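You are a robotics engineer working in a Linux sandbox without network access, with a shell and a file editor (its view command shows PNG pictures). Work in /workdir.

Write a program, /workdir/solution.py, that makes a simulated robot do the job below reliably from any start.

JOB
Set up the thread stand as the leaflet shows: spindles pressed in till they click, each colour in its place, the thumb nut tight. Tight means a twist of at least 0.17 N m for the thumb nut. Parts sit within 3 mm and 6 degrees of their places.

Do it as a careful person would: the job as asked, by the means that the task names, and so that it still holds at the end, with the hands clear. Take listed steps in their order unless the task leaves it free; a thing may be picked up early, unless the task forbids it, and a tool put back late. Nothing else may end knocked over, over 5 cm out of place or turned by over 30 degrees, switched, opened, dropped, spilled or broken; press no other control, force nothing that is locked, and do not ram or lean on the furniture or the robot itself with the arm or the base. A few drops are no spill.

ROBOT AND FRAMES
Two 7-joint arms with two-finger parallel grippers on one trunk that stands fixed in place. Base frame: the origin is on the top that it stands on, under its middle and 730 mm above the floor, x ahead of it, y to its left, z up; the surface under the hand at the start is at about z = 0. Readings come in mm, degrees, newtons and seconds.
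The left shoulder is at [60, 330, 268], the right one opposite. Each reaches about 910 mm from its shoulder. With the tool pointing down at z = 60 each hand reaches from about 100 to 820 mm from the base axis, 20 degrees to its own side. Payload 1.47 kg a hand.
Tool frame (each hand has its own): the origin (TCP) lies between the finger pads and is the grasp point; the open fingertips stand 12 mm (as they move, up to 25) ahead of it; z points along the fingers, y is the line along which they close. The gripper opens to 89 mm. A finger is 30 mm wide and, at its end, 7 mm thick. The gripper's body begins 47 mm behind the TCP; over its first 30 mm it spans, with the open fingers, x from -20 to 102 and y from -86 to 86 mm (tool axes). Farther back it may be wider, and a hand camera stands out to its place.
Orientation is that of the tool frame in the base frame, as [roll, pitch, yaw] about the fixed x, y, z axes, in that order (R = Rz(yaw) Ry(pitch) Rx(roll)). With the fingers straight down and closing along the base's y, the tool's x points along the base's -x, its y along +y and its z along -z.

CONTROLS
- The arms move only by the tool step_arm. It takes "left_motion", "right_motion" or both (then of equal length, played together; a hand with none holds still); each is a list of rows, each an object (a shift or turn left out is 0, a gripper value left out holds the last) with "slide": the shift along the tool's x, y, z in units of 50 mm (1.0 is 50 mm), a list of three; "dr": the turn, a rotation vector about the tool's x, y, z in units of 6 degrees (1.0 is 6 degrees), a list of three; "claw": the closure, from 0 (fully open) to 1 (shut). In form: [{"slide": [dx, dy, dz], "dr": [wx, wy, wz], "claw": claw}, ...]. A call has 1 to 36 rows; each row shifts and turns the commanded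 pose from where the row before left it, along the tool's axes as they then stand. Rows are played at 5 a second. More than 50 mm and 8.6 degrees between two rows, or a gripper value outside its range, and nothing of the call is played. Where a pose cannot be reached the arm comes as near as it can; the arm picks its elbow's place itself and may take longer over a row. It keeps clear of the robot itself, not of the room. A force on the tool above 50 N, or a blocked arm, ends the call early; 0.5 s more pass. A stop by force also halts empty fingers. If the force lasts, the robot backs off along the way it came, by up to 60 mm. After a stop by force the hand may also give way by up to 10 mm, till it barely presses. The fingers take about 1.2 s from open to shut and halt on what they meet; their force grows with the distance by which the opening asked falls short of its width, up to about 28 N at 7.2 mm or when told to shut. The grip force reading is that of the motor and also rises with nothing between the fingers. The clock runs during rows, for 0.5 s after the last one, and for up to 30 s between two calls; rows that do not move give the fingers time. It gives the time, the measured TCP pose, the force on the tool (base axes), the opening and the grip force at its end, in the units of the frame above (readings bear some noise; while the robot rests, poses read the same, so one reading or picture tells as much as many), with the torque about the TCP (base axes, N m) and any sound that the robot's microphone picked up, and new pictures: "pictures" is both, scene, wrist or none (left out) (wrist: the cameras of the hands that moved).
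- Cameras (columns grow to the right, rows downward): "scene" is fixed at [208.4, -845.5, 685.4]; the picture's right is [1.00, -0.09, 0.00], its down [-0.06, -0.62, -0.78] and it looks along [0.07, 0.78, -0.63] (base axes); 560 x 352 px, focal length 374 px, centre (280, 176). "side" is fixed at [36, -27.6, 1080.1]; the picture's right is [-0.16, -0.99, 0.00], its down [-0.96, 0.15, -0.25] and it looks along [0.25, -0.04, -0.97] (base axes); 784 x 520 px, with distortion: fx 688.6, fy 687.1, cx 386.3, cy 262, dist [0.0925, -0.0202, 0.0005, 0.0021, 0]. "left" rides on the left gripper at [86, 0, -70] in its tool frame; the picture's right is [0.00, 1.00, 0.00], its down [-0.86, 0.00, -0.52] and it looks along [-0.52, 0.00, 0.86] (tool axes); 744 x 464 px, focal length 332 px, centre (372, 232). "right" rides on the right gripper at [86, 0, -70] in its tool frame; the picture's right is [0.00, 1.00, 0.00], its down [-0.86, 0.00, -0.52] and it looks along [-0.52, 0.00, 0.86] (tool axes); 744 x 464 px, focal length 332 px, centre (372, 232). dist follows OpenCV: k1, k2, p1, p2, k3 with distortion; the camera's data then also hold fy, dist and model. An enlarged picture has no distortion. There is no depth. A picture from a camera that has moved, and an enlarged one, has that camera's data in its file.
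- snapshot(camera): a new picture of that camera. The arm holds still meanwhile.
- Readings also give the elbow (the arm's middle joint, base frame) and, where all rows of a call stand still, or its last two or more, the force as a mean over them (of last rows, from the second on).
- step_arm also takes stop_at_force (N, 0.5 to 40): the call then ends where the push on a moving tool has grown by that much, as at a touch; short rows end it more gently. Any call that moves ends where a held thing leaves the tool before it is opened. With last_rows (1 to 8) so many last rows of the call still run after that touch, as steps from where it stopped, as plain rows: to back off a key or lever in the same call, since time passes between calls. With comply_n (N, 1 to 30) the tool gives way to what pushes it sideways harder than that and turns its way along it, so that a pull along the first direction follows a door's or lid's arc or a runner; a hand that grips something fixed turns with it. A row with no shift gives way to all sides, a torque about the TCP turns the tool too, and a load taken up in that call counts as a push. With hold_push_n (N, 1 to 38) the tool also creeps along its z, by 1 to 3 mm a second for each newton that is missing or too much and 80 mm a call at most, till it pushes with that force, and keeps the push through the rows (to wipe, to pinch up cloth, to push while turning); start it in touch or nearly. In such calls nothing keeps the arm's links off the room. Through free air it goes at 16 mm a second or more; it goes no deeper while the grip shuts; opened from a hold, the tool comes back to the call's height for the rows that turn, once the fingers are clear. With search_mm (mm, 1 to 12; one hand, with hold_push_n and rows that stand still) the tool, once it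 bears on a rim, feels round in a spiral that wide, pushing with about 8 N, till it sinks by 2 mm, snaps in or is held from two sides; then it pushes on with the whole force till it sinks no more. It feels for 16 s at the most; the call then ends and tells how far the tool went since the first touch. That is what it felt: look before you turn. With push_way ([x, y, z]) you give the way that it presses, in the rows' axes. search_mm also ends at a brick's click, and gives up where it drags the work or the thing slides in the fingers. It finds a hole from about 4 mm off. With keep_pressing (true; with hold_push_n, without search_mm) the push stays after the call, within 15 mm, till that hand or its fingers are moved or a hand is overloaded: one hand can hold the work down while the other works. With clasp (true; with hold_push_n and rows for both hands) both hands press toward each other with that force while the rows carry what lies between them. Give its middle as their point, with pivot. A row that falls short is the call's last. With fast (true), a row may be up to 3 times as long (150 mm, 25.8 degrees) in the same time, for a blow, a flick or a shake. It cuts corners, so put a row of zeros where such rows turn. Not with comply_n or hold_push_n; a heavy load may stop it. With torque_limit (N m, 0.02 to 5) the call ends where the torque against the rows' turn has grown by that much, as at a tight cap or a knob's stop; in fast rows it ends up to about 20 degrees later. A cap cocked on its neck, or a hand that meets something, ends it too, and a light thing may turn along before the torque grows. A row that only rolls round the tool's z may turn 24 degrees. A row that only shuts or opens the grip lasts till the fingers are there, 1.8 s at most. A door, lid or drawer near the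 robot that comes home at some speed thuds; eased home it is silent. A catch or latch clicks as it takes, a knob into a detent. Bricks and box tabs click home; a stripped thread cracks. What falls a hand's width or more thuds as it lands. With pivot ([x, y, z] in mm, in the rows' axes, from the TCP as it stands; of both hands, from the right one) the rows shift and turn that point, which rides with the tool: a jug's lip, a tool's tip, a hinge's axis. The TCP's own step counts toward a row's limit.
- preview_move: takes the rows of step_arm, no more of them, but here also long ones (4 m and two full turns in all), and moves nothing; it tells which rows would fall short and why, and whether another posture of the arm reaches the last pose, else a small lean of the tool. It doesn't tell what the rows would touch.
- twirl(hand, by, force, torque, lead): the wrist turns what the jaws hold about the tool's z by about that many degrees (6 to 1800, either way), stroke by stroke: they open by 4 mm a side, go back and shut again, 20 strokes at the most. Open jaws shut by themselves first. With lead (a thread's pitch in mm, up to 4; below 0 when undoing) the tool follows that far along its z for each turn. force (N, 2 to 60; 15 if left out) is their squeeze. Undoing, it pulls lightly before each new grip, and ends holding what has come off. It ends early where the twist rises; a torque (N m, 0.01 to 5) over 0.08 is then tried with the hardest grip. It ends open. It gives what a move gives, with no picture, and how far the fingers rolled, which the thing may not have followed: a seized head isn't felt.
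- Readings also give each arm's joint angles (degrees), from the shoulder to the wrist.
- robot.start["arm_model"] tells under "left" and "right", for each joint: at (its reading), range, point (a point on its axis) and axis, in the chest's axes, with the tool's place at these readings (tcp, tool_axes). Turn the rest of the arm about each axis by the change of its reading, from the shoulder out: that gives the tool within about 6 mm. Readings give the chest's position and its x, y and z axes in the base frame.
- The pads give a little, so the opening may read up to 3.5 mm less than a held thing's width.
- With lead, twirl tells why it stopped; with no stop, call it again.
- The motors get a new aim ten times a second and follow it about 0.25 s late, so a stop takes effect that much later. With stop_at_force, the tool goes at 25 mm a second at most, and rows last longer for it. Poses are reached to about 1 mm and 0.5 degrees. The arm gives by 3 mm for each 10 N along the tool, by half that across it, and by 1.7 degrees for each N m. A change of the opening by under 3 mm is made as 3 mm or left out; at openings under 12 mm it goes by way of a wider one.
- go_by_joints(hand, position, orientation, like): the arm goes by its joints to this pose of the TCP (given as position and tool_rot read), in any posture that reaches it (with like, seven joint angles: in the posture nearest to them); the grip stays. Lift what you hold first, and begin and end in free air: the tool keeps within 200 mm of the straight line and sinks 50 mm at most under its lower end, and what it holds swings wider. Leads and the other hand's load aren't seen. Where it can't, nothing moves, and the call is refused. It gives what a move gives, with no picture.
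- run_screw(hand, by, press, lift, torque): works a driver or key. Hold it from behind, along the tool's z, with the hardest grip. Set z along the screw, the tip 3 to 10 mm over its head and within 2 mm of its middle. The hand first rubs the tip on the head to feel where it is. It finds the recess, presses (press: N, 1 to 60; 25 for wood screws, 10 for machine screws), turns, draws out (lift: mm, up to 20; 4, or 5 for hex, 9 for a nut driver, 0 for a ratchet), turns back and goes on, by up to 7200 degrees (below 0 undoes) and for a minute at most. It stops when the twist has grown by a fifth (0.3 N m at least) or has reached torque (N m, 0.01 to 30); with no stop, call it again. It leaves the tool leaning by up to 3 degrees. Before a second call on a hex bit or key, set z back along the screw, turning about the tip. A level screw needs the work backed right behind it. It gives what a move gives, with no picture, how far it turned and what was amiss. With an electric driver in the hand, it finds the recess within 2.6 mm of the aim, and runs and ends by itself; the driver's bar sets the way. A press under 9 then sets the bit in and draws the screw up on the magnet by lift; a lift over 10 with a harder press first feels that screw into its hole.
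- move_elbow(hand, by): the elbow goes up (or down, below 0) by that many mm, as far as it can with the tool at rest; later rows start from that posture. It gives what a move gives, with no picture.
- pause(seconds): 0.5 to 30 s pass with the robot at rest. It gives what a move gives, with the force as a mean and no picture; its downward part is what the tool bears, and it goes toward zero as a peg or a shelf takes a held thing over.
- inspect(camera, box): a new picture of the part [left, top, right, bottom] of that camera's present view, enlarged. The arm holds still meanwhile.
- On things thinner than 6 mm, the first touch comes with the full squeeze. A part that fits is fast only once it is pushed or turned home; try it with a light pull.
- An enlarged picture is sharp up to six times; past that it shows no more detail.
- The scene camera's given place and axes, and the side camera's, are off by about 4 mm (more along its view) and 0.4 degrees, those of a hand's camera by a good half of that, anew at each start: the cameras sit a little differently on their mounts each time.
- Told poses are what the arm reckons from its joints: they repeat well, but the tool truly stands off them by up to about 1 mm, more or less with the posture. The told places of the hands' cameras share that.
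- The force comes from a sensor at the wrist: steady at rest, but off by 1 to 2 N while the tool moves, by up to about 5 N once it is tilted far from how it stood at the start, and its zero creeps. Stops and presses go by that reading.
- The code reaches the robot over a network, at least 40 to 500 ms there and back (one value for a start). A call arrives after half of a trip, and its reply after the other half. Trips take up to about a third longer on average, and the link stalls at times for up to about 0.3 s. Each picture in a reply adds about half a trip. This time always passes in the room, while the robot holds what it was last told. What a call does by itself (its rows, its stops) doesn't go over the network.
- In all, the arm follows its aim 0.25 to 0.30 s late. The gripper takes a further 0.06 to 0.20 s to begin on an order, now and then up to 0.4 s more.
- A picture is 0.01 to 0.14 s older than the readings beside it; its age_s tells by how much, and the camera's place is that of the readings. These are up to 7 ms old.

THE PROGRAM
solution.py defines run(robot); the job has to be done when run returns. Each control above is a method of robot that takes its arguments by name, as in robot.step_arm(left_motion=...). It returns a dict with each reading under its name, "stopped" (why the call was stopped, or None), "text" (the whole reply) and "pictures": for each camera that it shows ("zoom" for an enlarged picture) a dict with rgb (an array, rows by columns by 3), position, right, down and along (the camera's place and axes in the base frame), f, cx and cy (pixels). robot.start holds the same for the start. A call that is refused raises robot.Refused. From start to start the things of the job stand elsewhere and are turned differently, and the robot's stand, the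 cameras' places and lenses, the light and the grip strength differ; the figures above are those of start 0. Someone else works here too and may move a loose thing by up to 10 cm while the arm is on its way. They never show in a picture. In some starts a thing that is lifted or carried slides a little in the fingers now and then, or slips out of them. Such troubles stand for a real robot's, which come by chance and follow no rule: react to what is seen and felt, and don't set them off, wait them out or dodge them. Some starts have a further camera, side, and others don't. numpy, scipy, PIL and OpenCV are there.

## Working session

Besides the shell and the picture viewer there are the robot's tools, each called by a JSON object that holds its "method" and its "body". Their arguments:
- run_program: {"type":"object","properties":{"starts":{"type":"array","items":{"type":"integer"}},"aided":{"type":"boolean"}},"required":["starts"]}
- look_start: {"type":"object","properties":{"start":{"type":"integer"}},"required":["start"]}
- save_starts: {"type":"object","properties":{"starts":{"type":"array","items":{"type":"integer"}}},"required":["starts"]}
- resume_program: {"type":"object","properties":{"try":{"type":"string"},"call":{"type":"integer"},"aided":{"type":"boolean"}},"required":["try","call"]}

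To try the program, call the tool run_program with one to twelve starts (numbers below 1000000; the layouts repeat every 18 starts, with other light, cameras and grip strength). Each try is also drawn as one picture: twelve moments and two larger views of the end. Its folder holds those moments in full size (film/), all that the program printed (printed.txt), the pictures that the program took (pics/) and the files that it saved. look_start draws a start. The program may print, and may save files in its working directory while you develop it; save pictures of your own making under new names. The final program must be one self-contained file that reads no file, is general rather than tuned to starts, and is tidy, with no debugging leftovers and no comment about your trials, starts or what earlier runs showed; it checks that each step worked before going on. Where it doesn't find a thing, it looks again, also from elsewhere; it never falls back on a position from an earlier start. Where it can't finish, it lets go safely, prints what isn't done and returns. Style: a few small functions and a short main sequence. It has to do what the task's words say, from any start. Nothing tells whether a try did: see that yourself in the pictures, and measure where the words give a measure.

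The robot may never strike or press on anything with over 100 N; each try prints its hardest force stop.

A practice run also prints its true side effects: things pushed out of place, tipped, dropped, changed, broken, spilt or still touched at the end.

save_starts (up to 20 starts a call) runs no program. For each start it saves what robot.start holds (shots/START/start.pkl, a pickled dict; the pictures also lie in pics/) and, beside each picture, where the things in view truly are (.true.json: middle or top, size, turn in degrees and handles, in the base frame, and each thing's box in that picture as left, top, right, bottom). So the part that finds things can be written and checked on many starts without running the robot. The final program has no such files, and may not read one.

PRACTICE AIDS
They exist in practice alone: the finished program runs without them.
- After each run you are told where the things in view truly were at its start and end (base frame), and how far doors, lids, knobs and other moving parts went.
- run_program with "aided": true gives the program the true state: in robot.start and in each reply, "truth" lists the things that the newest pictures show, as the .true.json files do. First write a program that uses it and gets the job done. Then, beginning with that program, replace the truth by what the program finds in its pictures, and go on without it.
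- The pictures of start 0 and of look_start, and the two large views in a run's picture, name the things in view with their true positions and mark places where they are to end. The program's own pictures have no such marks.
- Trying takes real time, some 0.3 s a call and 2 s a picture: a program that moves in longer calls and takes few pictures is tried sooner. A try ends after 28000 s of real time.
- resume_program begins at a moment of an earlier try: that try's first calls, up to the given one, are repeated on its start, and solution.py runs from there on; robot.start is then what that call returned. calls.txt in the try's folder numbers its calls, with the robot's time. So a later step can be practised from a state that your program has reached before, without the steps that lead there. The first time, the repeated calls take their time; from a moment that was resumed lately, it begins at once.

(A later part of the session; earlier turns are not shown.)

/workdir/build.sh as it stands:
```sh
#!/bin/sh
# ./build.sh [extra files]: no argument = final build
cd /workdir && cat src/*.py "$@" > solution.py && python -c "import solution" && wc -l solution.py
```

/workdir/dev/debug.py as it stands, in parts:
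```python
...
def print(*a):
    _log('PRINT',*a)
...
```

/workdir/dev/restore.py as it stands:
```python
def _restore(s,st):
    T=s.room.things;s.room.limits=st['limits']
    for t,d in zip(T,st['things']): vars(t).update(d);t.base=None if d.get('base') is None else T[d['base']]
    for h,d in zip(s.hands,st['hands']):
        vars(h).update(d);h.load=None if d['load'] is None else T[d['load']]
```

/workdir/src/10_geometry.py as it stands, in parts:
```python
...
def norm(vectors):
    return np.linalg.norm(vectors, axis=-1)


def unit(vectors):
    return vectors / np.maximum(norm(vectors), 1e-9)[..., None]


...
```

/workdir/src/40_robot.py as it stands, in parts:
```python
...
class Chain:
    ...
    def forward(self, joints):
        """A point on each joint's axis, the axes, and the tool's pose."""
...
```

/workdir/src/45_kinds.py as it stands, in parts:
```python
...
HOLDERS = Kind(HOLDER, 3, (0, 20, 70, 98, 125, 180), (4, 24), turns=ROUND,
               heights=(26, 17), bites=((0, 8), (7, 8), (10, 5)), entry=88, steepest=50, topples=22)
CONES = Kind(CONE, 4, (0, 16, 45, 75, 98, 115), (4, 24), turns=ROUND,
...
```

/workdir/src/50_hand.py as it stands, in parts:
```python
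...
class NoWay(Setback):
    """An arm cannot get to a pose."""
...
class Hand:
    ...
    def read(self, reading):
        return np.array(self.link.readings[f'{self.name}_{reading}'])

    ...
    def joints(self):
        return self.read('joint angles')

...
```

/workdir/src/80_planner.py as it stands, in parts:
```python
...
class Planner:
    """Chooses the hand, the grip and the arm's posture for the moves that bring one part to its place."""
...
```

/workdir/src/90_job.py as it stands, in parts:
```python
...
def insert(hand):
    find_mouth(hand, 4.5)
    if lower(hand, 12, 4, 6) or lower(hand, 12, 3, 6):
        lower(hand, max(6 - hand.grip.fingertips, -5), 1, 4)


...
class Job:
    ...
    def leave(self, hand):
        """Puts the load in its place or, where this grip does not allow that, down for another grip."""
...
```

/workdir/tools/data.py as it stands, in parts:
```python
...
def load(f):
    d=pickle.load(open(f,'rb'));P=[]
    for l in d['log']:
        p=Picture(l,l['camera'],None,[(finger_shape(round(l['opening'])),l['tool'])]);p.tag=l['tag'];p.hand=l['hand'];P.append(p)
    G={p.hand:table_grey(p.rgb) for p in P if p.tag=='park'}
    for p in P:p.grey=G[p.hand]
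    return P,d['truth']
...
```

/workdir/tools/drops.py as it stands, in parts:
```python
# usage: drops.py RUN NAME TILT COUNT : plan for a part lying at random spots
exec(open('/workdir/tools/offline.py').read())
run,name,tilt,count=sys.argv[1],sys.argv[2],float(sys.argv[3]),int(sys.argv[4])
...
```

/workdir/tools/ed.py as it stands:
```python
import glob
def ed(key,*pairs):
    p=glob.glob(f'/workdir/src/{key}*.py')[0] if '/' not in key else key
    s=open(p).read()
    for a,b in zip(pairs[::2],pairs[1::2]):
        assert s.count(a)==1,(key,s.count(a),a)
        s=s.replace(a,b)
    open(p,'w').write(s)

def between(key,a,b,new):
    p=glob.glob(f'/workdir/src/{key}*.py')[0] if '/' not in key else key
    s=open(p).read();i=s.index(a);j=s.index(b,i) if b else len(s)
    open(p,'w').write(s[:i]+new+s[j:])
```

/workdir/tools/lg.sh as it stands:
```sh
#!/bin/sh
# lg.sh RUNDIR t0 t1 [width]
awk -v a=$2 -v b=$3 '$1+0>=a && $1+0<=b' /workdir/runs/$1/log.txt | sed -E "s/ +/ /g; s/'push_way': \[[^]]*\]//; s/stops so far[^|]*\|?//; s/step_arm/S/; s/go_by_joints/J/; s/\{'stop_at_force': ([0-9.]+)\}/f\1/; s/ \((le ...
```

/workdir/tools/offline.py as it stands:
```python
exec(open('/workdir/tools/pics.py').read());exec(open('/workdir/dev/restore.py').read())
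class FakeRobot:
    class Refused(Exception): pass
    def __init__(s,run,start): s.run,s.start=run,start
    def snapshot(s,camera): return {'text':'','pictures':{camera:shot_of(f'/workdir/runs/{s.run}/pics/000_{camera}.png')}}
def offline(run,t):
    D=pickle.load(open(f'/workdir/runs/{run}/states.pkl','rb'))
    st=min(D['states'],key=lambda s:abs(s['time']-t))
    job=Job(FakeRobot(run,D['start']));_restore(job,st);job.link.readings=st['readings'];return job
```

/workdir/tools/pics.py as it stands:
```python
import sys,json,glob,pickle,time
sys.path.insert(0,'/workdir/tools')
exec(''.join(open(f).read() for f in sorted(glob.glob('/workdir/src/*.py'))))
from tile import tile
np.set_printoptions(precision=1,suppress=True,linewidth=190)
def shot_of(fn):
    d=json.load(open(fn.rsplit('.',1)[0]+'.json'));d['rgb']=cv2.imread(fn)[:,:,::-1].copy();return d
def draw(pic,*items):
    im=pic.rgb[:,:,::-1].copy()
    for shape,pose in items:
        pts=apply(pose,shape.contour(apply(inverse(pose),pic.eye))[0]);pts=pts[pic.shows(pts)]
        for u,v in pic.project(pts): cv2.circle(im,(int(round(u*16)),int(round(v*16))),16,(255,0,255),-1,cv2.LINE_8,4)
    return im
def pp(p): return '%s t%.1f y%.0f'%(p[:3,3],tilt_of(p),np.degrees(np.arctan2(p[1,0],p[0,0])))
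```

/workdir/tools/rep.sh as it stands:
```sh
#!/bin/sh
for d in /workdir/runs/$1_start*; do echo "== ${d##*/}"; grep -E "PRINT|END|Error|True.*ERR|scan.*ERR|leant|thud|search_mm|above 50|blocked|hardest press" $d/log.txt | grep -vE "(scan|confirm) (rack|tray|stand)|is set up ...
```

```bash
cd /workdir && python - <<'E'
import sys
sys.path.insert(0,'/workdir/tools')
from ed import *
ed('45',"heights=(26, 17), bites=((0, 8), (7, 8), (10, 5)), entry=88","heights=(26, 17, 6), bites=((0, 8), (7, 8), (10, 5)), entry=88")
E
(timeout 500 python tools/drops.py 019_start69 "left cone holder" 180 8 > /tmp/p1.txt 2>&1 & timeout 500 python tools/drops.py 019_start71 "left cone holder" 98 8 > /tmp/p2.txt 2>&1; wait; cat /tmp/p1.txt /tmp/p2.txt)
```

```text
019_start69 left cone holder r-120 r-120 r-135 r-135 r-120 r-120 r-120 r-120
019_start71 left cone holder r-60 r-60 r-60 r90 r75 r90 r-90 P-45
```

```bash
cd /workdir && ./build.sh dev/debug.py
```

```text
1809 solution.py
```

{"method": "run_program", "body": {"starts": [0,70,50,63,61,82,83,84,85,86,87,88], "aided": true}}

```text
start 0: the program ran to its end; ended at 978 s after 455 calls; force stops 0; side effects: none; picture: runs/020_start0/film.png
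truly, at the start (base frame, mm): thread stand base middle [315.0, -98.0, 25.0], turned 9.0 degrees; cone holder middle [374.0, 68.0, 21.0], turned -92.0 degrees; red thread cone middle [321.0, -353.0, 47.0], turned 18.0 degrees; cone holder middle [424.0, 161.0, 25.0], turned 49.0 degrees; yellow thread cone middle [307.0, -447.0, 47.0], turned -84.0 degrees; cone holder middle [247.0, 234.0, 25.0], turned -112.0 degrees; blue thread cone middle [189.0, -266.0, 45.0], turned -175.0 degrees; red bobbin middle [188.0, -436.0, 11.0], turned 166.0 degrees; blue bobbin middle [278.0, -280.0, 14.0], turned 57.0 degrees; mast middle [405.0, 240.0, 107.0], turned -90.0 degrees; thread guide bar middle [397.0, -359.0, 25.0], turned -84.0 degrees; spindle middle [310.0, 255.0, 58.0], turned -90.0 degrees; spindle middle [310.0, 190.0, 58.0], turned -90.0 degrees; spindle middle [310.0, 125.0, 58.0], turned -90.0 degrees; thumb nut middle [362.0, 287.0, 19.0], turned -64.0 degrees; leaflet middle [577.0, -63.0, 133.0], turned -91.0 degrees
truly, at the end (base frame, mm): thread stand base middle [315.0, -98.0, 25.0], turned 9.0 degrees; cone holder middle [317.0, -108.0, 49.0], turned -101.0 degrees; red thread cone middle [243.0, -119.0, 71.0], turned 68.0 degrees; cone holder middle [243.0, -120.0, 49.0], turned 29.0 degrees; yellow thread cone middle [317.0, -107.0, 71.0], turned -13.0 degrees; cone holder middle [391.0, -97.0, 49.0], turned -139.0 degrees; blue thread cone middle [391.0, -96.0, 71.0], turned -147.0 degrees; red bobbin middle [285.0, -150.0, 26.0], turned -95.0 degrees; blue bobbin middle [359.0, -139.0, 26.0], turned 39.0 degrees; mast middle [309.0, -56.0, 119.0], turned -174.0 degrees; thread guide bar middle [309.0, -68.0, 204.0], turned 3.0 degrees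; spindle middle [391.0, -96.0, 70.0], turned -104.0 degrees; spindle middle [317.0, -108.0, 70.0], turned -119.0 degrees; spindle middle [242.0, -119.0, 70.0], turned -124.0 degrees; thumb nut middle [309.0, -56.0, 219.0], turned 162.0 degrees; parts board middle [313.0, -368.0, 10.0], turned -84.0 degrees

start 70: the program ran to its end; ended at 938 s after 462 calls; force stops 0; side effects: none; picture: runs/020_start70/film.png
truly, at the start (base frame, mm): thread stand base middle [267.0, 6.0, 25.0], turned 27.0 degrees; cone holder middle [399.0, 237.0, 25.0], turned 177.0 degrees; red thread cone middle [350.0, -276.0, 47.0], turned -98.0 degrees; cone holder middle [235.0, 240.0, 21.0], turned -163.0 degrees; yellow thread cone middle [373.0, -360.0, 47.0], turned -94.0 degrees; cone holder middle [468.0, 170.0, 21.0], turned 26.0 degrees; blue thread cone middle [346.0, -181.0, 47.0], turned -52.0 degrees; red bobbin middle [288.0, -341.0, 14.0], turned -14.0 degrees; blue bobbin middle [232.0, -223.0, 10.0], turned 87.0 degrees; mast middle [455.0, 340.0, 107.0], turned -90.0 degrees; thread guide bar middle [449.0, -290.0, 25.0], turned -98.0 degrees; spindle middle [360.0, 355.0, 58.0], turned -90.0 degrees; spindle middle [360.0, 290.0, 58.0], turned -90.0 degrees; spindle middle [360.0, 225.0, 58.0], turned -90.0 degrees; thumb nut middle [424.0, 382.0, 19.0], turned -91.0 degrees; leaflet middle [631.0, 30.0, 133.0], turned -91.0 degrees
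truly, at the end (base frame, mm): thread stand base middle [267.0, 6.0, 25.0], turned 27.0 degrees; cone holder middle [272.0, -3.0, 49.0], turned 150.0 degrees; red thread cone middle [205.0, -35.0, 71.0], turned -41.0 degrees; cone holder middle [339.0, 31.0, 49.0], turned 161.0 degrees; yellow thread cone middle [271.0, -2.0, 71.0], turned -26.0 degrees; cone holder middle [205.0, -36.0, 49.0], turned -30.0 degrees; blue thread cone middle [338.0, 32.0, 71.0], turned 29.0 degrees; red bobbin middle [255.0, -52.0, 26.0], turned -33.0 degrees; blue bobbin middle [322.0, -19.0, 26.0], turned 139.0 degrees; mast middle [248.0, 44.0, 119.0], turned -153.0 degrees; thread guide bar middle [253.0, 33.0, 204.0], turned 28.0 degrees; spindle middle [338.0, 31.0, 70.0], turned -164.0 degrees; spindle middle [271.0, -3.0, 70.0], turned -132.0 degrees; spindle middle [204.0, -36.0, 70.0], turned -131.0 degrees; thumb nut middle [248.0, 44.0, 219.0], turned -168.0 degrees; parts board middle [375.0, 290.0, 21.0], turned -90.0 degrees

start 50: the program ran to its end; ended at 1060 s after 459 calls; force stops 0; side effects: none; picture: runs/020_start50/film.png
truly, at the start (base frame, mm): thread stand base middle [230.0, -69.0, 25.0], turned -156.0 degrees; cone holder middle [377.0, 99.0, 22.0], turned 15.0 degrees; red thread cone middle [310.0, -360.0, 47.0], turned -90.0 degrees; cone holder middle [227.0, 122.0, 25.0], turned 134.0 degrees; yellow thread cone middle [218.0, -384.0, 47.0], turned 179.0 degrees; cone holder middle [306.0, 275.0, 25.0], turned 7.0 degrees; blue thread cone middle [310.0, -282.0, 47.0], turned -90.0 degrees; red bobbin middle [250.0, -322.0, 14.0], turned 81.0 degrees; blue bobbin middle [189.0, -333.0, 6.0], turned -103.0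 degrees; mast middle [368.0, 269.0, 107.0], turned -76.0 degrees; thread guide bar middle [410.0, -360.0, 25.0], turned -90.0 degrees; spindle middle [272.0, 260.0, 58.0], turned -76.0 degrees; spindle middle [288.0, 197.0, 58.0], turned -76.0 degrees; spindle middle [304.0, 134.0, 58.0], turned -76.0 degrees; thumb nut middle [214.0, 176.0, 19.0], turned -49.0 degrees; leaflet middle [580.0, -75.0, 133.0], turned -89.0 degrees
truly, at the end (base frame, mm): thread stand base middle [230.0, -69.0, 25.0], turned -156.0 degrees; cone holder middle [295.0, -30.0, 49.0], turned 0.0 degrees; red thread cone middle [295.0, -29.0, 71.0], turned -34.0 degrees; cone holder middle [157.0, -91.0, 49.0], turned 99.0 degrees; yellow thread cone middle [225.0, -59.0, 71.0], turned -98.0 degrees; cone holder middle [226.0, -60.0, 49.0], turned -55.0 degrees; blue thread cone middle [157.0, -90.0, 71.0], turned -26.0 degrees; red bobbin middle [245.0, -11.0, 26.0], turned 148.0 degrees; blue bobbin middle [176.0, -41.0, 26.0], turned -39.0 degrees; mast middle [247.0, -107.0, 119.0], turned -158.0 degrees; thread guide bar middle [243.0, -97.0, 204.0], turned -158.0 degrees; spindle middle [157.0, -90.0, 70.0], turned -139.0 degrees; spindle middle [226.0, -60.0, 70.0], turned -115.0 degrees; spindle middle [294.0, -30.0, 70.0], turned -93.0 degrees; thumb nut middle [247.0, -107.0, 219.0], turned -92.0 degrees; parts board middle [325.0, -360.0, 10.0], turned -90.0 degrees

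start 63: the program ran to its end; ended at 1098 s after 467 calls; force stops 0; side effects: none; picture: runs/020_start63/film.png
truly, at the start (base frame, mm): thread stand base middle [239.0, -95.0, 25.0], turned -18.0 degrees; cone holder middle [158.0, 235.0, 25.0], turned 6.0 degrees; red thread cone middle [260.0, -360.0, 47.0], turned -90.0 degrees; cone holder middle [230.0, 191.0, 25.0], turned 99.0 degrees; yellow thread cone middle [260.0, -438.0, 47.0], turned -90.0 degrees; cone holder middle [147.0, 96.0, 21.0], turned -110.0 degrees; blue thread cone middle [259.0, -235.0, 44.0], turned -111.0 degrees; red bobbin middle [152.0, -367.0, 14.0], turned -4.0 degrees; blue bobbin middle [137.0, -434.0, 6.0], turned 112.0 degrees; mast middle [361.0, 235.0, 107.0], turned -88.0 degrees; thread guide bar middle [360.0, -360.0, 25.0], turned -90.0 degrees; spindle middle [266.0, 247.0, 58.0], turned -88.0 degrees; spindle middle [268.0, 182.0, 58.0], turned -88.0 degrees; spindle middle [270.0, 117.0, 58.0], turned -88.0 degrees; thumb nut middle [326.0, 235.0, 19.0], turned 161.0 degrees; leaflet middle [530.0, -85.0, 133.0], turned -90.0 degrees
truly, at the end (base frame, mm): thread stand base middle [239.0, -95.0, 25.0], turned -18.0 degrees; red thread cone middle [166.0, -80.0, 71.0], turned -21.0 degrees; cone holder middle [165.0, -81.0, 49.0], turned 62.0 degrees; yellow thread cone middle [237.0, -103.0, 71.0], turned 1.0 degrees; cone holder middle [237.0, -105.0, 49.0], turned -163.0 degrees; blue thread cone middle [308.0, -128.0, 71.0], turned -93.0 degrees; red bobbin middle [189.0, -128.0, 26.0], turned 53.0 degrees; blue bobbin middle [261.0, -151.0, 26.0], turned 150.0 degrees; mast middle [253.0, -55.0, 119.0], turned 161.0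 degrees; thread guide bar middle [248.0, -66.0, 204.0], turned -22.0 degrees; spindle middle [307.0, -128.0, 70.0], turned -116.0 degrees; spindle middle [236.0, -105.0, 70.0], turned -117.0 degrees; spindle middle [165.0, -81.0, 70.0], turned -123.0 degrees; thumb nut middle [253.0, -55.0, 219.0], turned 81.0 degrees; parts board middle [275.0, -360.0, 10.0], turned -90.0 degrees; parts board middle [283.0, 183.0, 21.0], turned -88.0 degrees

start 61: the program ran to its end; ended at 1061 s after 499 calls; force stops 0; side effects: none; picture: runs/020_start61/film.png
truly, at the start (base frame, mm): thread stand base middle [234.0, -90.0, 25.0], turned 134.0 degrees; cone holder middle [135.0, 131.0, 22.0], turned 122.0 degrees; red thread cone middle [271.0, -366.0, 47.0], turned -93.0 degrees; cone holder middle [174.0, 232.0, 25.0], turned -12.0 degrees; yellow thread cone middle [147.0, -276.0, 44.0], turned -172.0 degrees; cone holder middle [308.0, 101.0, 25.0], turned -18.0 degrees; blue thread cone middle [228.0, -283.0, 47.0], turned -173.0 degrees; red bobbin middle [212.0, -350.0, 14.0], turned -95.0 degrees; blue bobbin middle [154.0, -347.0, 10.0], turned 80.0 degrees; mast middle [345.0, 252.0, 107.0], turned -86.0 degrees; thread guide bar middle [370.0, -371.0, 25.0], turned -93.0 degrees; spindle middle [249.0, 261.0, 58.0], turned -86.0 degrees; spindle middle [254.0, 196.0, 58.0], turned -86.0 degrees; spindle middle [258.0, 131.0, 58.0], turned -86.0 degrees; thumb nut middle [203.0, 286.0, 19.0], turned 21.0 degrees; parts board middle [269.0, 197.0, 21.0], turned -86.0 degrees
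truly, at the end (base frame, mm): thread stand base middle [234.0, -90.0, 25.0], turned 134.0 degrees; cone holder middle [241.0, -83.0, 49.0], turned 121.0 degrees; red thread cone middle [294.0, -136.0, 71.0], turned -45.0 degrees; cone holder middle [189.0, -29.0, 49.0], turned -36.0 degrees; yellow thread cone middle [242.0, -83.0, 71.0], turned -143.0 degrees; cone holder middle [294.0, -137.0, 49.0], turned -7.0 degrees; blue thread cone middle [189.0, -30.0, 71.0], turned -127.0 degrees; red bobbin middle [294.0, -84.0, 26.0], turned 75.0 degrees; blue bobbin middle [242.0, -31.0, 26.0], turned -38.0 degrees; mast middle [204.0, -119.0, 119.0], turned -137.0 degrees; thread guide bar middle [212.0, -111.0, 204.0], turned 133.0 degrees; spindle middle [189.0, -29.0, 70.0], turned -119.0 degrees; spindle middle [241.0, -83.0, 70.0], turned -118.0 degrees; spindle middle [293.0, -137.0, 70.0], turned -102.0 degrees; thumb nut middle [204.0, -119.0, 219.0], turned -29.0 degrees; parts board middle [286.0, -367.0, 10.0], turned -93.0 degrees

start 82: the program ran to its end; ended at 1005 s after 453 calls; force stops 0; side effects: none; picture: runs/020_start82/film.png
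truly, at the start (base frame, mm): thread stand base middle [371.0, -85.0, 25.0], turned -160.0 degrees; cone holder middle [234.0, 127.0, 22.0], turned -104.0 degrees; red thread cone middle [275.0, -251.0, 47.0], turned -178.0 degrees; cone holder middle [454.0, 181.0, 25.0], turned -57.0 degrees; yellow thread cone middle [375.0, -357.0, 47.0], turned 96.0 degrees; cone holder middle [507.0, 283.0, 22.0], turned 90.0 degrees; blue thread cone middle [254.0, -431.0, 47.0], turned -90.0 degrees; red bobbin middle [244.0, -346.0, 14.0], turned 36.0 degrees; blue bobbin middle [313.0, -352.0, 14.0], turned 39.0 degrees; mast middle [450.0, 258.0, 107.0], turned -91.0 degrees; thread guide bar middle [443.0, -371.0, 25.0], turned -95.0 degrees; spindle middle [355.0, 274.0, 58.0], turned -91.0 degrees; spindle middle [354.0, 209.0, 58.0], turned -91.0 degrees; spindle middle [353.0, 144.0, 58.0], turned -91.0 degrees; thumb nut middle [438.0, 107.0, 19.0], turned 129.0 degrees; leaflet middle [630.0, -127.0, 133.0], turned -90.0 degrees
truly, at the end (base frame, mm): thread stand base middle [371.0, -85.0, 25.0], turned -160.0 degrees; cone holder middle [367.0, -76.0, 49.0], turned -52.0 degrees; red thread cone middle [439.0, -49.0, 71.0], turned -168.0 degrees; cone holder middle [297.0, -102.0, 49.0], turned -84.0 degrees; yellow thread cone middle [367.0, -75.0, 71.0], turned 140.0 degrees; cone holder middle [439.0, -50.0, 49.0], turned 67.0 degrees; blue thread cone middle [297.0, -101.0, 71.0], turned -21.0 degrees; red bobbin middle [390.0, -28.0, 26.0], turned 79.0 degrees; blue bobbin middle [320.0, -54.0, 26.0], turned 80.0 degrees; mast middle [386.0, -125.0, 119.0], turned -160.0 degrees; thread guide bar middle [382.0, -114.0, 204.0], turned -162.0 degrees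; spindle middle [297.0, -102.0, 70.0], turned -159.0 degrees; spindle middle [368.0, -76.0, 70.0], turned -131.0 degrees; spindle middle [438.0, -50.0, 70.0], turned -105.0 degrees; thumb nut middle [385.0, -125.0, 219.0], turned 91.0 degrees; parts board middle [358.0, -364.0, 10.0], turned -95.0 degrees

start 83: the program ran to its end; ended at 964 s after 439 calls; force stops 0; side effects: none; picture: runs/020_start83/film.png
truly, at the start (base frame, mm): thread stand base middle [307.0, -67.0, 25.0], turned 141.0 degrees; cone holder middle [228.0, 250.0, 25.0], turned -153.0 degrees; red thread cone middle [312.0, -415.0, 47.0], turned 19.0 degrees; cone holder middle [450.0, 180.0, 25.0], turned -34.0 degrees; yellow thread cone middle [198.0, -425.0, 44.0], turned -159.0 degrees; cone holder middle [367.0, 246.0, 25.0], turned 150.0 degrees; blue thread cone middle [340.0, -279.0, 47.0], turned -61.0 degrees; red bobbin middle [246.0, -272.0, 14.0], turned -89.0 degrees; blue bobbin middle [340.0, -356.0, 14.0], turned 180.0 degrees; mast middle [418.0, 257.0, 107.0], turned -96.0 degrees; thread guide bar middle [424.0, -382.0, 25.0], turned -91.0 degrees; spindle middle [325.0, 281.0, 58.0], turned -96.0 degrees; spindle middle [318.0, 217.0, 58.0], turned -96.0 degrees; spindle middle [311.0, 152.0, 58.0], turned -96.0 degrees; thumb nut middle [371.0, 129.0, 19.0], turned -79.0 degrees; parts board middle [333.0, 215.0, 21.0], turned -96.0 degrees
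truly, at the end (base frame, mm): thread stand base middle [307.0, -67.0, 25.0], turned 141.0 degrees; cone holder middle [255.0, -13.0, 49.0], turned 170.0 degrees; red thread cone middle [373.0, -106.0, 71.0], turned 79.0 degrees; cone holder middle [373.0, -107.0, 49.0], turned -68.0 degrees; yellow thread cone middle [314.0, -60.0, 71.0], turned -77.0 degrees; cone holder middle [313.0, -60.0, 49.0], turned 112.0 degrees; blue thread cone middle [255.0, -12.0, 71.0], turned -15.0 degrees; red bobbin middle [366.0, -55.0, 26.0], turned -106.0 degrees; blue bobbin middle [308.0, -8.0, 26.0], turned -112.0 degrees; mast middle [281.0, -100.0, 119.0], turned -129.0 degrees; thread guide bar middle [288.0, -91.0, 204.0], turned 140.0 degrees; spindle middle [255.0, -12.0, 70.0], turned -169.0 degrees; spindle middle [314.0, -60.0, 70.0], turned -132.0 degrees; spindle middle [372.0, -107.0, 70.0], turned -140.0 degrees; thumb nut middle [281.0, -100.0, 219.0], turned -128.0 degrees; parts board middle [340.0, -380.0, 10.0], turned -91.0 degrees

start 84: the program ran to its end; ended at 961 s after 438 calls; force stops 0; side effects: none; picture: runs/020_start84/film.png
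truly, at the start (base frame, mm): thread stand base middle [266.0, -128.0, 25.0], turned -156.0 degrees; cone holder middle [471.0, 93.0, 22.0], turned -143.0 degrees; red thread cone middle [259.0, -334.0, 47.0], turned -73.0 degrees; cone holder middle [373.0, 65.0, 25.0], turned 44.0 degrees; yellow thread cone middle [362.0, -503.0, 47.0], turned -96.0 degrees; cone holder middle [362.0, 175.0, 25.0], turned -100.0 degrees; blue thread cone middle [361.0, -333.0, 47.0], turned -80.0 degrees; red bobbin middle [285.0, -497.0, 14.0], turned -59.0 degrees; blue bobbin middle [256.0, -449.0, 14.0], turned 153.0 degrees; mast middle [376.0, 226.0, 107.0], turned -72.0 degrees; thread guide bar middle [442.0, -425.0, 25.0], turned -86.0 degrees; spindle middle [281.0, 211.0, 58.0], turned -72.0 degrees; spindle middle [301.0, 149.0, 58.0], turned -72.0 degrees; spindle middle [321.0, 88.0, 58.0], turned -72.0 degrees; thumb nut middle [513.0, 174.0, 11.0], turned -171.0 degrees; parts board middle [315.0, 154.0, 21.0], turned -72.0 degrees
truly, at the end (base frame, mm): thread stand base middle [266.0, -128.0, 25.0], turned -156.0 degrees; cone holder middle [330.0, -89.0, 49.0], turned -123.0 degrees; red thread cone middle [330.0, -89.0, 71.0], turned 76.0 degrees; cone holder middle [193.0, -150.0, 49.0], turned -4.0 degrees; yellow thread cone middle [262.0, -120.0, 71.0], turned -7.0 degrees; cone holder middle [261.0, -119.0, 49.0], turned 119.0 degrees; blue thread cone middle [193.0, -150.0, 71.0], turned -27.0 degrees; red bobbin middle [281.0, -70.0, 26.0], turned 38.0 degrees; blue bobbin middle [212.0, -101.0, 26.0], turned -93.0 degrees; mast middle [283.0, -166.0, 119.0], turned -156.0 degrees; thread guide bar middle [278.0, -156.0, 204.0], turned -157.0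 degrees; spindle middle [193.0, -150.0, 70.0], turned -133.0 degrees; spindle middle [262.0, -119.0, 70.0], turned -96.0 degrees; spindle middle [330.0, -88.0, 70.0], turned -97.0 degrees; thumb nut middle [283.0, -166.0, 219.0], turned 132.0 degrees; parts board middle [358.0, -431.0, 10.0], turned -86.0 degrees

start 85: the program ran to its end; ended at 1016 s after 431 calls; force stops 0; side effects: none; picture: runs/020_start85/film.png
truly, at the start (base frame, mm): thread stand base middle [313.0, 26.0, 25.0], turned 176.0 degrees; cone holder middle [194.0, 313.0, 25.0], turned 133.0 degrees; red thread cone middle [280.0, -188.0, 47.0], turned -113.0 degrees; cone holder middle [241.0, 210.0, 25.0], turned 72.0 degrees; yellow thread cone middle [251.0, -290.0, 47.0], turned -71.0 degrees; cone holder middle [393.0, 226.0, 25.0], turned 22.0 degrees; blue thread cone middle [205.0, -213.0, 47.0], turned -13.0 degrees; red bobbin middle [341.0, -151.0, 14.0], turned 74.0 degrees; blue bobbin middle [213.0, -359.0, 14.0], turned 129.0 degrees; mast middle [359.0, 368.0, 107.0], turned -84.0 degrees; thread guide bar middle [410.0, -260.0, 25.0], turned -90.0 degrees; spindle middle [263.0, 373.0, 58.0], turned -84.0 degrees; spindle middle [269.0, 309.0, 58.0], turned -84.0 degrees; spindle middle [276.0, 244.0, 58.0], turned -84.0 degrees; thumb nut middle [394.0, 144.0, 11.0], turned -160.0 degrees; parts board middle [284.0, 310.0, 21.0], turned -84.0 degrees
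truly, at the end (base frame, mm): thread stand base middle [313.0, 26.0, 25.0], turned 176.0 degrees; cone holder middle [239.0, 40.0, 49.0], turned 56.0 degrees; red thread cone middle [389.0, 32.0, 71.0], turned -127.0 degrees; cone holder middle [389.0, 32.0, 49.0], turned 69.0 degrees; yellow thread cone middle [314.0, 37.0, 71.0], turned -24.0 degrees; cone holder middle [314.0, 36.0, 49.0], turned -17.0 degrees; blue thread cone middle [239.0, 41.0, 71.0], turned 26.0 degrees; red bobbin middle [353.0, 71.0, 26.0], turned 89.0 degrees; blue bobbin middle [278.0, 75.0, 26.0], turned -138.0 degrees; mast middle [310.0, -16.0, 119.0], turned 174.0 degrees; thread guide bar middle [312.0, -5.0, 204.0], turned 173.0 degrees; spindle middle [239.0, 40.0, 70.0], turned -157.0 degrees; spindle middle [313.0, 36.0, 70.0], turned -129.0 degrees; spindle middle [388.0, 31.0, 70.0], turned -107.0 degrees; thumb nut middle [310.0, -16.0, 219.0], turned 166.0 degrees; parts board middle [284.0, 310.0, 21.0], turned -84.0 degrees

start 86: the program ran to its end; ended at 982 s after 460 calls; force stops 0; side effects: none; picture: runs/020_start86/film.png
truly, at the start (base frame, mm): thread stand base middle [230.0, -69.0, 25.0], turned -156.0 degrees; cone holder middle [377.0, 99.0, 22.0], turned 15.0 degrees; red thread cone middle [310.0, -360.0, 47.0], turned -90.0 degrees; cone holder middle [227.0, 122.0, 25.0], turned 134.0 degrees; yellow thread cone middle [218.0, -384.0, 47.0], turned 179.0 degrees; cone holder middle [306.0, 275.0, 25.0], turned 7.0 degrees; blue thread cone middle [310.0, -282.0, 47.0], turned -90.0 degrees; red bobbin middle [250.0, -322.0, 14.0], turned 81.0 degrees; blue bobbin middle [189.0, -333.0, 6.0], turned -103.0 degrees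; mast middle [368.0, 269.0, 107.0], turned -76.0 degrees; thread guide bar middle [410.0, -360.0, 25.0], turned -90.0 degrees; spindle middle [272.0, 260.0, 58.0], turned -76.0 degrees; spindle middle [288.0, 197.0, 58.0], turned -76.0 degrees; spindle middle [304.0, 134.0, 58.0], turned -76.0 degrees; thumb nut middle [214.0, 176.0, 19.0], turned -49.0 degrees; leaflet middle [580.0, -75.0, 133.0], turned -89.0 degrees
truly, at the end (base frame, mm): thread stand base middle [230.0, -69.0, 25.0], turned -156.0 degrees; cone holder middle [294.0, -30.0, 49.0], turned -12.0 degrees; red thread cone middle [294.0, -29.0, 71.0], turned -35.0 degrees; cone holder middle [157.0, -90.0, 49.0], turned 96.0 degrees; yellow thread cone middle [226.0, -60.0, 71.0], turned -104.0 degrees; cone holder middle [226.0, -60.0, 49.0], turned -67.0 degrees; blue thread cone middle [157.0, -89.0, 71.0], turned -27.0 degrees; red bobbin middle [245.0, -11.0, 26.0], turned 144.0 degrees; blue bobbin middle [177.0, -41.0, 26.0], turned -35.0 degrees; mast middle [247.0, -108.0, 119.0], turned -157.0 degrees; thread guide bar middle [242.0, -97.0, 204.0], turned -157.0 degrees; spindle middle [157.0, -90.0, 70.0], turned -138.0 degrees; spindle middle [226.0, -60.0, 70.0], turned -106.0 degrees; spindle middle [294.0, -30.0, 70.0], turned -99.0 degrees; thumb nut middle [247.0, -107.0, 219.0], turned -92.0 degrees; parts board middle [325.0, -360.0, 10.0], turned -90.0 degrees

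start 87: the program ran to its end; ended at 1116 s after 505 calls; force stops 0; side effects: none; picture: runs/020_start87/film.png
truly, at the start (base frame, mm): thread stand base middle [282.0, 14.0, 25.0], turned 179.0 degrees; cone holder middle [271.0, 236.0, 25.0], turned -30.0 degrees; red thread cone middle [337.0, -128.0, 47.0], turned 176.0 degrees; cone holder middle [462.0, 423.0, 22.0], turned -165.0 degrees; yellow thread cone middle [188.0, -303.0, 44.0], turned -6.0 degrees; cone holder middle [185.0, 411.0, 21.0], turned -124.0 degrees; blue thread cone middle [250.0, -124.0, 47.0], turned -145.0 degrees; red bobbin middle [464.0, -186.0, 6.0], turned 11.0 degrees; blue bobbin middle [346.0, -259.0, 14.0], turned -86.0 degrees; mast middle [405.0, 390.0, 107.0], turned -90.0 degrees; thread guide bar middle [410.0, -210.0, 25.0], turned -90.0 degrees; spindle middle [310.0, 405.0, 58.0], turned -90.0 degrees; spindle middle [310.0, 340.0, 58.0], turned -90.0 degrees; spindle middle [310.0, 275.0, 58.0], turned -90.0 degrees; thumb nut middle [441.0, 258.0, 19.0], turned 108.0 degrees; leaflet middle [580.0, 65.0, 133.0], turned -90.0 degrees
truly, at the end (base frame, mm): thread stand base middle [282.0, 14.0, 25.0], turned 179.0 degrees; cone holder middle [357.0, 23.0, 49.0], turned -84.0 degrees; red thread cone middle [358.0, 24.0, 71.0], turned -172.0 degrees; cone holder middle [282.0, 24.0, 49.0], turned 127.0 degrees; yellow thread cone middle [283.0, 25.0, 71.0], turned -126.0 degrees; blue thread cone middle [207.0, 27.0, 71.0], turned -124.0 degrees; red bobbin middle [320.0, 60.0, 26.0], turned 8.0 degrees; blue bobbin middle [245.0, 62.0, 26.0], turned -48.0 degrees; mast middle [281.0, -28.0, 119.0], turned 178.0 degrees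; thread guide bar middle [281.0, -16.0, 204.0], turned 178.0 degrees; spindle middle [207.0, 26.0, 70.0], turned -161.0 degrees; spindle middle [282.0, 24.0, 70.0], turned -138.0 degrees; spindle middle [357.0, 23.0, 70.0], turned -122.0 degrees; thumb nut middle [281.0, -28.0, 219.0], turned 73.0 degrees; parts board middle [325.0, 340.0, 21.0], turned -90.0 degrees

start 88: the program ran to its end; ended at 938 s after 473 calls; force stops 0; side effects: none; picture: runs/020_start88/film.png
truly, at the start (base frame, mm): thread stand base middle [267.0, 6.0, 25.0], turned 27.0 degrees; cone holder middle [399.0, 237.0, 25.0], turned 177.0 degrees; red thread cone middle [350.0, -276.0, 47.0], turned -98.0 degrees; cone holder middle [235.0, 240.0, 21.0], turned -163.0 degrees; yellow thread cone middle [373.0, -360.0, 47.0], turned -94.0 degrees; cone holder middle [468.0, 170.0, 21.0], turned 26.0 degrees; blue thread cone middle [346.0, -181.0, 47.0], turned -52.0 degrees; red bobbin middle [288.0, -341.0, 14.0], turned -14.0 degrees; blue bobbin middle [232.0, -223.0, 10.0], turned 87.0 degrees; mast middle [455.0, 340.0, 107.0], turned -90.0 degrees; thread guide bar middle [449.0, -290.0, 25.0], turned -98.0 degrees; spindle middle [360.0, 355.0, 58.0], turned -90.0 degrees; spindle middle [360.0, 290.0, 58.0], turned -90.0 degrees; spindle middle [360.0, 225.0, 58.0], turned -90.0 degrees; thumb nut middle [424.0, 382.0, 19.0], turned -91.0 degrees; leaflet middle [631.0, 30.0, 133.0], turned -91.0 degrees
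truly, at the end (base frame, mm): thread stand base middle [267.0, 6.0, 25.0], turned 27.0 degrees; cone holder middle [205.0, -36.0, 49.0], turned 109.0 degrees; red thread cone middle [205.0, -36.0, 71.0], turned -58.0 degrees; cone holder middle [339.0, 31.0, 49.0], turned 171.0 degrees; yellow thread cone middle [272.0, -2.0, 71.0], turned -31.0 degrees; cone holder middle [271.0, -2.0, 49.0], turned 9.0 degrees; blue thread cone middle [339.0, 32.0, 71.0], turned -34.0 degrees; red bobbin middle [254.0, -52.0, 26.0], turned 60.0 degrees; blue bobbin middle [321.0, -18.0, 26.0], turned 144.0 degrees; mast middle [248.0, 44.0, 119.0], turned -153.0 degrees; thread guide bar middle [253.0, 33.0, 204.0], turned 27.0 degrees; spindle middle [338.0, 31.0, 70.0], turned -153.0 degrees; spindle middle [271.0, -3.0, 70.0], turned -137.0 degrees; spindle middle [204.0, -36.0, 70.0], turned -126.0 degrees; thumb nut middle [248.0, 44.0, 219.0], turned -160.0 degrees; parts board middle [375.0, 290.0, 21.0], turned -90.0 degrees
```

```bash
cd /workdir && tools/rep.sh 020 20 170
```

```text
== 020_start0
x725.8 go_by_joints left 0 [375.2 210.4 292.5] [ 57. -3. 0. 114. 0. 69. 1.] heard: thud | stopped (left hand): the held thing left the tool
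x730.9 the thumb nut slipped out of the fingers.
x977.8 END cpu 188.62
== 020_start50
1060.0 END cpu 216.52
== 020_start61
x168.7 the left hand has no free way to [ 214. -348. 72.].
x291.5 the blue bobbin is not where it was left.
x450.5 the middle cone holder is not where it was.
x553.4 go_by_joints was refused: it found no way there; nothing moved.
x664.0 the yellow cone slipped out of the fingers.
1060.5 END cpu 286.99
== 020_start63
x296.4 step_arm right 2 SEARCH [ 188.1 -128.4 47.8] the right tool went since the first touch: [-1.0, -0.5, -13.0] | stopped in row 2 (right hand): it sank and bears agai
1098.1 END cpu 221.22
== 020_start70
x4  206.1 go_by_joints was refused: it found no way there; nothing moved.
x226.8 the blue bobbin is not where it was left.
x615.3 the blue cone slipped out of the fingers.
x937.6 END cpu 158.38
== 020_start82
x214.8 step_arm right 2 SEARCH [389.6 -29.3 53.7] the right tool went since the first touch: [-0.3, -0.7, -12.8] | stopped in row 2 (right hand): it sank and bears again,
x256.1 step_arm right 2 SEARCH [319.6 -54.1 50.8] the right tool went since the first touch: [-0.6, -0.5, -13.0] | stopped in row 2 (right hand): it sank and bears again,
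x443.7 the middle cone holder is not where it was.
1004.8 END cpu 191.83
== 020_start83
x2  263.2 the right cone holder is not where it was.
x964.0 END cpu 182.95
== 020_start84
x597.2 the yellow cone has shifted in the fingers.
x961.0 END cpu 175.14
== 020_start85
x552.8 step_arm left 2 SEARCH [239.3 30.8 78.2] 
x586.1 the red cone has shifted in the fingers.
1015.4 END cpu 209.77
== 020_start86
x981.5 END cpu 197.58
== 020_start87
x187.9 the blue bobbin is not where it was.
x201.8 the red bobbin is not where it was.
x480.6 the right cone holder is not where it was.
x12  695.1 go_by_joints was refused: it found no way there; nothing moved.
1115.4 END cpu 200.04
== 020_start88
x4  196.6 go_by_joints was refused: it found no way there; nothing moved.
x216.5 the blue bobbin is not where it was left.
x496.3 the red cone is not where it was.
x938.4 END cpu 176.51
```

```bash
cd /workdir && tools/lg.sh 020_start87 680 730 220 | head -70; echo; tools/lg.sh 020_start70 185 215 220 | head -50
```

```text
 680.5 S right 1 [357.7 24.1 212.3] F [ 0. -0.1 0.1] T [0.01, 0.01, 0.0] o 46.40 
 684.7 J right 0 [ 226. -327.4 112.7] F [-0.1 -0.1 -0.8] T [0.05, 0.03, 0.0] o 46.40 [-88. -26. 75. 149. 26. 90. 157.] 
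 686.0 fit 152 confirm CONE ag 0.82 [ 199.1 -301. 7.3] t16.3 y159 moved [0.5 0.6 0.3] turned [ 0. -0. 0.3] 0.4s
 686.0 confirm yellow cone True [ 199. -300.9 7. ] t16.3 y159 err [0.2 0.1 0.4] tilt 16
 688.6 S right 1 [ 217. -321.5 102.2] F [ 0. -0.2 -1.1] T [0.07, 0.08, -0.01] o 46.40 
 691.5 S right 10 f5 [ 192.5 -309.2 76.2] F [-0.2 0. -0.7] T [0.04, 0.02, -0.01] o 46.40 
 693.1 S right 1 [ 192.4 -309.2 76. ] F [-0.1 0. -0.5] T [0.03, 0.04, 0.0] o 37.10 
 695.1 S right 6 [ 221.6 -323.6 107.1] F [-0.3 0. -1.5] T [0.05, 0.03, -0.02] o 37.10 
 695.1 PRINT Trying again: J was refused: it found no way there; nothing moved.
 695.1 PRINT Trying again: J was refused: it found no way there; nothing moved.
 695.1 PRINT Trying again: J was refused: it found no way there; nothing moved.
 695.1 PRINT Trying again: J was refused: it found no way there; nothing moved.
 695.1 PRINT Trying again: J was refused: it found no way there; nothing moved.
 695.1 PRINT Trying again: J was refused: it found no way there; nothing moved.
 695.1 PRINT Trying again: J was refused: it found no way there; nothing moved.
 695.1 PRINT Trying again: J was refused: it found no way there; nothing moved.
 695.1 PRINT Trying again: J was refused: it found no way there; nothing moved.
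 695.1 PRINT Trying again: J was refused: it found no way there; nothing moved.
 695.1 PRINT Trying again: J was refused: it found no way there; nothing moved.
 715.9 J right 0 [ 305.7 -502.5 157.3] F [-0.1 0.1 -0.4] T [-0.02, 0.01, -0.01] o 37.10 [-35. -39. 0. 167. -0. 41. -0.] 
 715.9 PRINT Trying again: J was refused: it found no way there; nothing moved.
 721.0 J right 0 [ 501.3 -438.8 113.1] F [0.2 0.5 0.2] T [-0.03, 0.13, -0.07] o 37.10 [ -7. -1. 0. 152. -139. 36. 145.] 
 725.8 S right 20 f4 [ 500.3 -439. 72.5] F [0.1 0.4 0.5] T [0.0, 0.14, -0.05] o 37.10 
 727.0 S right 1 [ 500.2 -438.9 72.4] F [0.2 0.6 1.1] T [-0.01, 0.16, -0.08] o 45.20 
 728.8 S right 5 [ 500.3 -439.5 125.1] F [0.1 0.4 0.8] T [-0.02, 0.13, -0.07] o 45.20 

 185.7 S right 1 [262.7 -54.5 51.4] F [ 0.3 -0.2 0.3] T [0.03, 0.04, 0.0] o 28.40 
 187.0 S right 3 [262.6 -54.8 84.3] F [ 0.2 -0.5 0.1] T [0.08, 0.02, -0.01] o 28.40 
 188.2 fit 73 confirm BOBBIN ag 0.92 [255.3 -52.2 19.9] t0.7 y27 moved [ 0.1 0.1 -0.4] turned [ 0.3 -0.5 0. ] 0.3s
 188.2 fit 74 confirm BOBBIN ag 0.89 [255.9 -52.4 21. ] t0.4 y27 moved [ 0.8 -0.1 -1.2] turned [ 0.2 -0.1 -0. ] 0.4s
 188.2 confirm red bobbin True [255.3 -52.3 20. ] t0.0 y27 err [ 0.3 -0.3 -0.2] tilt 0 offset [ 0.2 -0. -0.3] t0.1 y6
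 188.2 PLAN blue bobbin place [ 225.9 -223.3 9.9] t90.1 y88 0.0s NONE
 188.2 PLAN blue bobbin rest [ 225.9 -223.3 9.9] t90.1 y88 3.2s right pitch 90 [-16.5 -0. 22.6] w 21 costs 1.22 1.09 [ 46. -28. 0. 172. -13. 49. -123.]
 197.7 J right 0 [ 221.1 -208. 67.4] F [ 0.8 0. -0.1] T [0.01, 0.11, -0.04] o 28.40 [ 46. -28. 0. 172. -13. 49. -123.] 
 198.8 fit 75 confirm BOBBIN ag 0.96 [ 238.2 -223.2 9.8] t90.3 y-91 moved [ 0.7 0.5 -0.2] turned [-0.5 -0.4 -1. ] 0.3s
 198.8 confirm blue bobbin True [ 238.1 -223.1 9.9] t90.3 y-91 err [ 0.3 0.1 -0.1] tilt 90
 200.7 S right 1 [ 221.5 -210.4 53.3] F [ 0.6 -0.1 0.6] T [0.05, 0.08, -0.03] o 28.40 
 202.6 S right 6 f5 [ 221.4 -216.3 30.9] F [ 0.7 -0.2 0.4] T [0.06, 0.09, -0.03] o 28.40 
 204.1 S right 1 [ 221.1 -216.3 31.6] F [0.1 0.3 1.4] T [0.04, 0.06, -0.02] o 20.40 
 206.1 S right 6 [ 221.1 -216.4 76.9] F [ 0.7 0. -0.3] T [-0.01, 0.1, -0.04] o 20.00 
 206.1 PRINT Trying again: J was refused: it found no way there; nothing moved.
 206.1 PRINT Trying again: J was refused: it found no way there; nothing moved.
 206.1 PRINT Trying again: J was refused: it found no way there; nothing moved.
 206.1 PRINT Trying again: J was refused: it found no way there; nothing moved.
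```

```bash
cd /workdir && grep -n -i "refus" runs/020_start87/calls.txt | cut -c1-330 | head -20; grep -n -i -B2 -A3 "refus" runs/020_start70/calls.txt | cut -c1-330 | head -20; grep -h -c "refused" runs/01[5-9]_*/log.txt runs/020*/log.txt | tr '\n' ' '
```

```text
0 0 0 0 0 0 2 0 0 0 4 4 0 0 0 0 0 0 4 0 0 0 0 4 0 0 0 0 0 1 0 4 0 0 0 0 0 12 4 
```

```bash
cd /workdir && cat > /tmp/a.py <<'E'
exec(open('/workdir/tools/offline.py').read())
def test(run,t):
    D=pickle.load(open(f'/workdir/runs/{run}/states.pkl','rb'))
    st=[s for s in D['states'] if s['tag']=='leave' and abs(s['time']-t)<1][0]
    job=offline(run,st['time']);_restore(job,st);job.link.readings=st['readings']
    hand=[h for h in job.hands if h.load][0]
    job.planner=Planner(job.room,hand.load)
    print(run,'from',pp(hand.pose),hand.joints)
    def swing(pose,joints):
        path=np.array([hand.chain.forward(hand.joints+(joints-hand.joints)*k)[2][:3,3] for k in np.linspace(0,1,20)])
        d=unit(path[-1]-path[0]);off=norm(np.cross(path-path[0],d)).max()
        print('  to',pp(pose),joints.round(),'off',round(off),'sink',round(min(path[0,2],path[-1,2])-path[:,2].min()))
        raise NoWay('x')
    hand.swing_to=swing
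    for k in range(N):
        try: job.leave(hand)
        except Setback as e: pass
N=13;test('020_start87',695.1)
N=5;test('020_start70',206.1)
E
python /tmp/a.py; grep -B3 -A3 "refused" runs/020_start61/log.txt | cut -c1-200
```

```text
020_start87 from [ 221.6 -323.6  107.1] t133.8 y169 [-85.8 -25.   73.9 150.5  25.6  88.3 158.5]
 539.1 PLAN right cone holder place  [174.6 232.4   8. ] t0.0 y180 10.3s right pitch 0 [ 0.  -0.  42.8] w 29 costs 0.53 0.01 [ 53.  32.  30. 101. -20.  52.  10.]
 551.1    step_arm right 1  [ 306.  -501.9  380.3] F [0.5 0.  0.2] T [0.01, 0.09, -0.02] o 36.70  
 553.4    go_by_joints left 0  [357.2 372.3 380.1] F [0.3 0.4 0.4] T [-0.08, 0.04, -0.04] o 35.60 [ -8. -44.   0. 132.   0.  80.  -0.] 
 553.4 PRINT Trying again: go_by_joints was refused: it found no way there; nothing moved.
 553.4 PLAN right cone holder place  [174.6 232.4   8. ] t0.0 y180 11.9s left pitch -30 [13.  -0.  39.3] w 29 costs 0.50 0.76 [ 40. -16.   0. 158.   1.  68.   1.]
 570.8    go_by_joints left 0  [199.  212.7 385.3] F [ 0.   0.3 -0.5] T [-0.03, 0.03, 0.01] o 35.60 [ -6. -37.  30. 118.   7. 123. -22.] 
 572.6    go_by_joints left 0  [199.  213.   88.6] F [-0.2  0.3 -0.5] T [-0.02, 0.0, 0.0] o 35.60 [ 40. -16.   0. 158.   1.  68.   1.] Traceback (most recent call last):
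  File "/tmp/a.py", line 18, in <module>
    N=13;test('020_start87',695.1)
         ~~~~^^^^^^^^^^^^^^^^^^^^^
  File "/tmp/a.py", line 16, in test
    try: job.leave(hand)
         ~~~~~~~~~^^^^^^
  File "<string>", line 1639, in leave
  File "<string>", line 1597, in hover
  File "<string>", line 1543, in approach
  File "<string>", line 1126, in park
  File "<string>", line 1103, in travel
  File "<string>", line 953, in swing_to
  File "<string>", line 883, in command
  File "<string>", line 825, in call
AttributeError: 'FakeRobot' object has no attribute 'go_by_joints'
```

```bash
cd /workdir && cat dev/restore.py; sed -i 's/^    hand.swing_to=swing/    hand.swing_to=swing;o=job.room.other(hand);o.park=o.pose;o.park_joints=o.joints/' /tmp/a.py; python /tmp/a.py
```

```text
def _restore(s,st):
    T=s.room.things;s.room.limits=st['limits']
    for t,d in zip(T,st['things']): vars(t).update(d);t.base=None if d.get('base') is None else T[d['base']]
    for h,d in zip(s.hands,st['hands']):
        vars(h).update(d);h.load=None if d['load'] is None else T[d['load']]
020_start87 from [ 221.6 -323.6  107.1] t133.8 y169 [-85.8 -25.   73.9 150.5  25.6  88.3 158.5]
  to [277.1  12.  295.2] t120.2 y69 [ 28. -49.  30. 162.  97.  28. -86.] off 115 sink 13
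  to [282.9  11.1 250.2] t120.2 y93 [  40.  -30.    0.  158.   83.   45. -114.] off 77 sink 2
  to [282.2  38.4 210.1] t120.1 y-92 [ 89.  45. -30.  71.  -8. 122. 147.] off 106 sink 0
  to [286.9  37.5 205.1] t120.0 y-112 [ 78.  52. -30.  59.   5. 132. 159.] off 133 sink 0
  to [282.9  11.1 250.2] t120.2 y93 [  40.  -30.    0.  158.   83.   44. -114.] off 78 sink 2
  to [278.1  11.6 250.2] t120.2 y73 [  26.  -42.   30.  163.  108.   32. -104.] off 101 sink 13
  to [287.   37.5 205.1] t120.0 y-112 [ 78.  52. -30.  59.   5. 132. 159.] off 133 sink 0
  to [281.2  38.4 205.1] t120.1 y-87 [ 72.  40.   0.  73. -22. 122. 157.] off 105 sink 0
  to [278.1  11.7 250.2] t120.2 y73 [  26.  -42.   30.  163.  108.   32. -104.] off 101 sink 14
  to [284.   11.2 250.2] t120.2 y98 [  37.  -27.    0.  155.   79.   50. -116.] off 72 sink 1
  to [281.2  38.4 205.1] t120.1 y-87 [ 72.  41.   0.  73. -22. 122. 157.] off 105 sink 0Traceback (most recent call last):
  File "/tmp/a.py", line 18, in <module>
    N=13;test('020_start87',695.1)
         ~~~~^^^^^^^^^^^^^^^^^^^^^
  File "/tmp/a.py", line 16, in test
    try: job.leave(hand)
         ~~~~~~~~~^^^^^^
  File "<string>", line 1638, in leave
  File "<string>", line 1619, in put_down
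  File "<string>", line 661, in alike
TypeError: 'NoneType' object is not subscriptable
```

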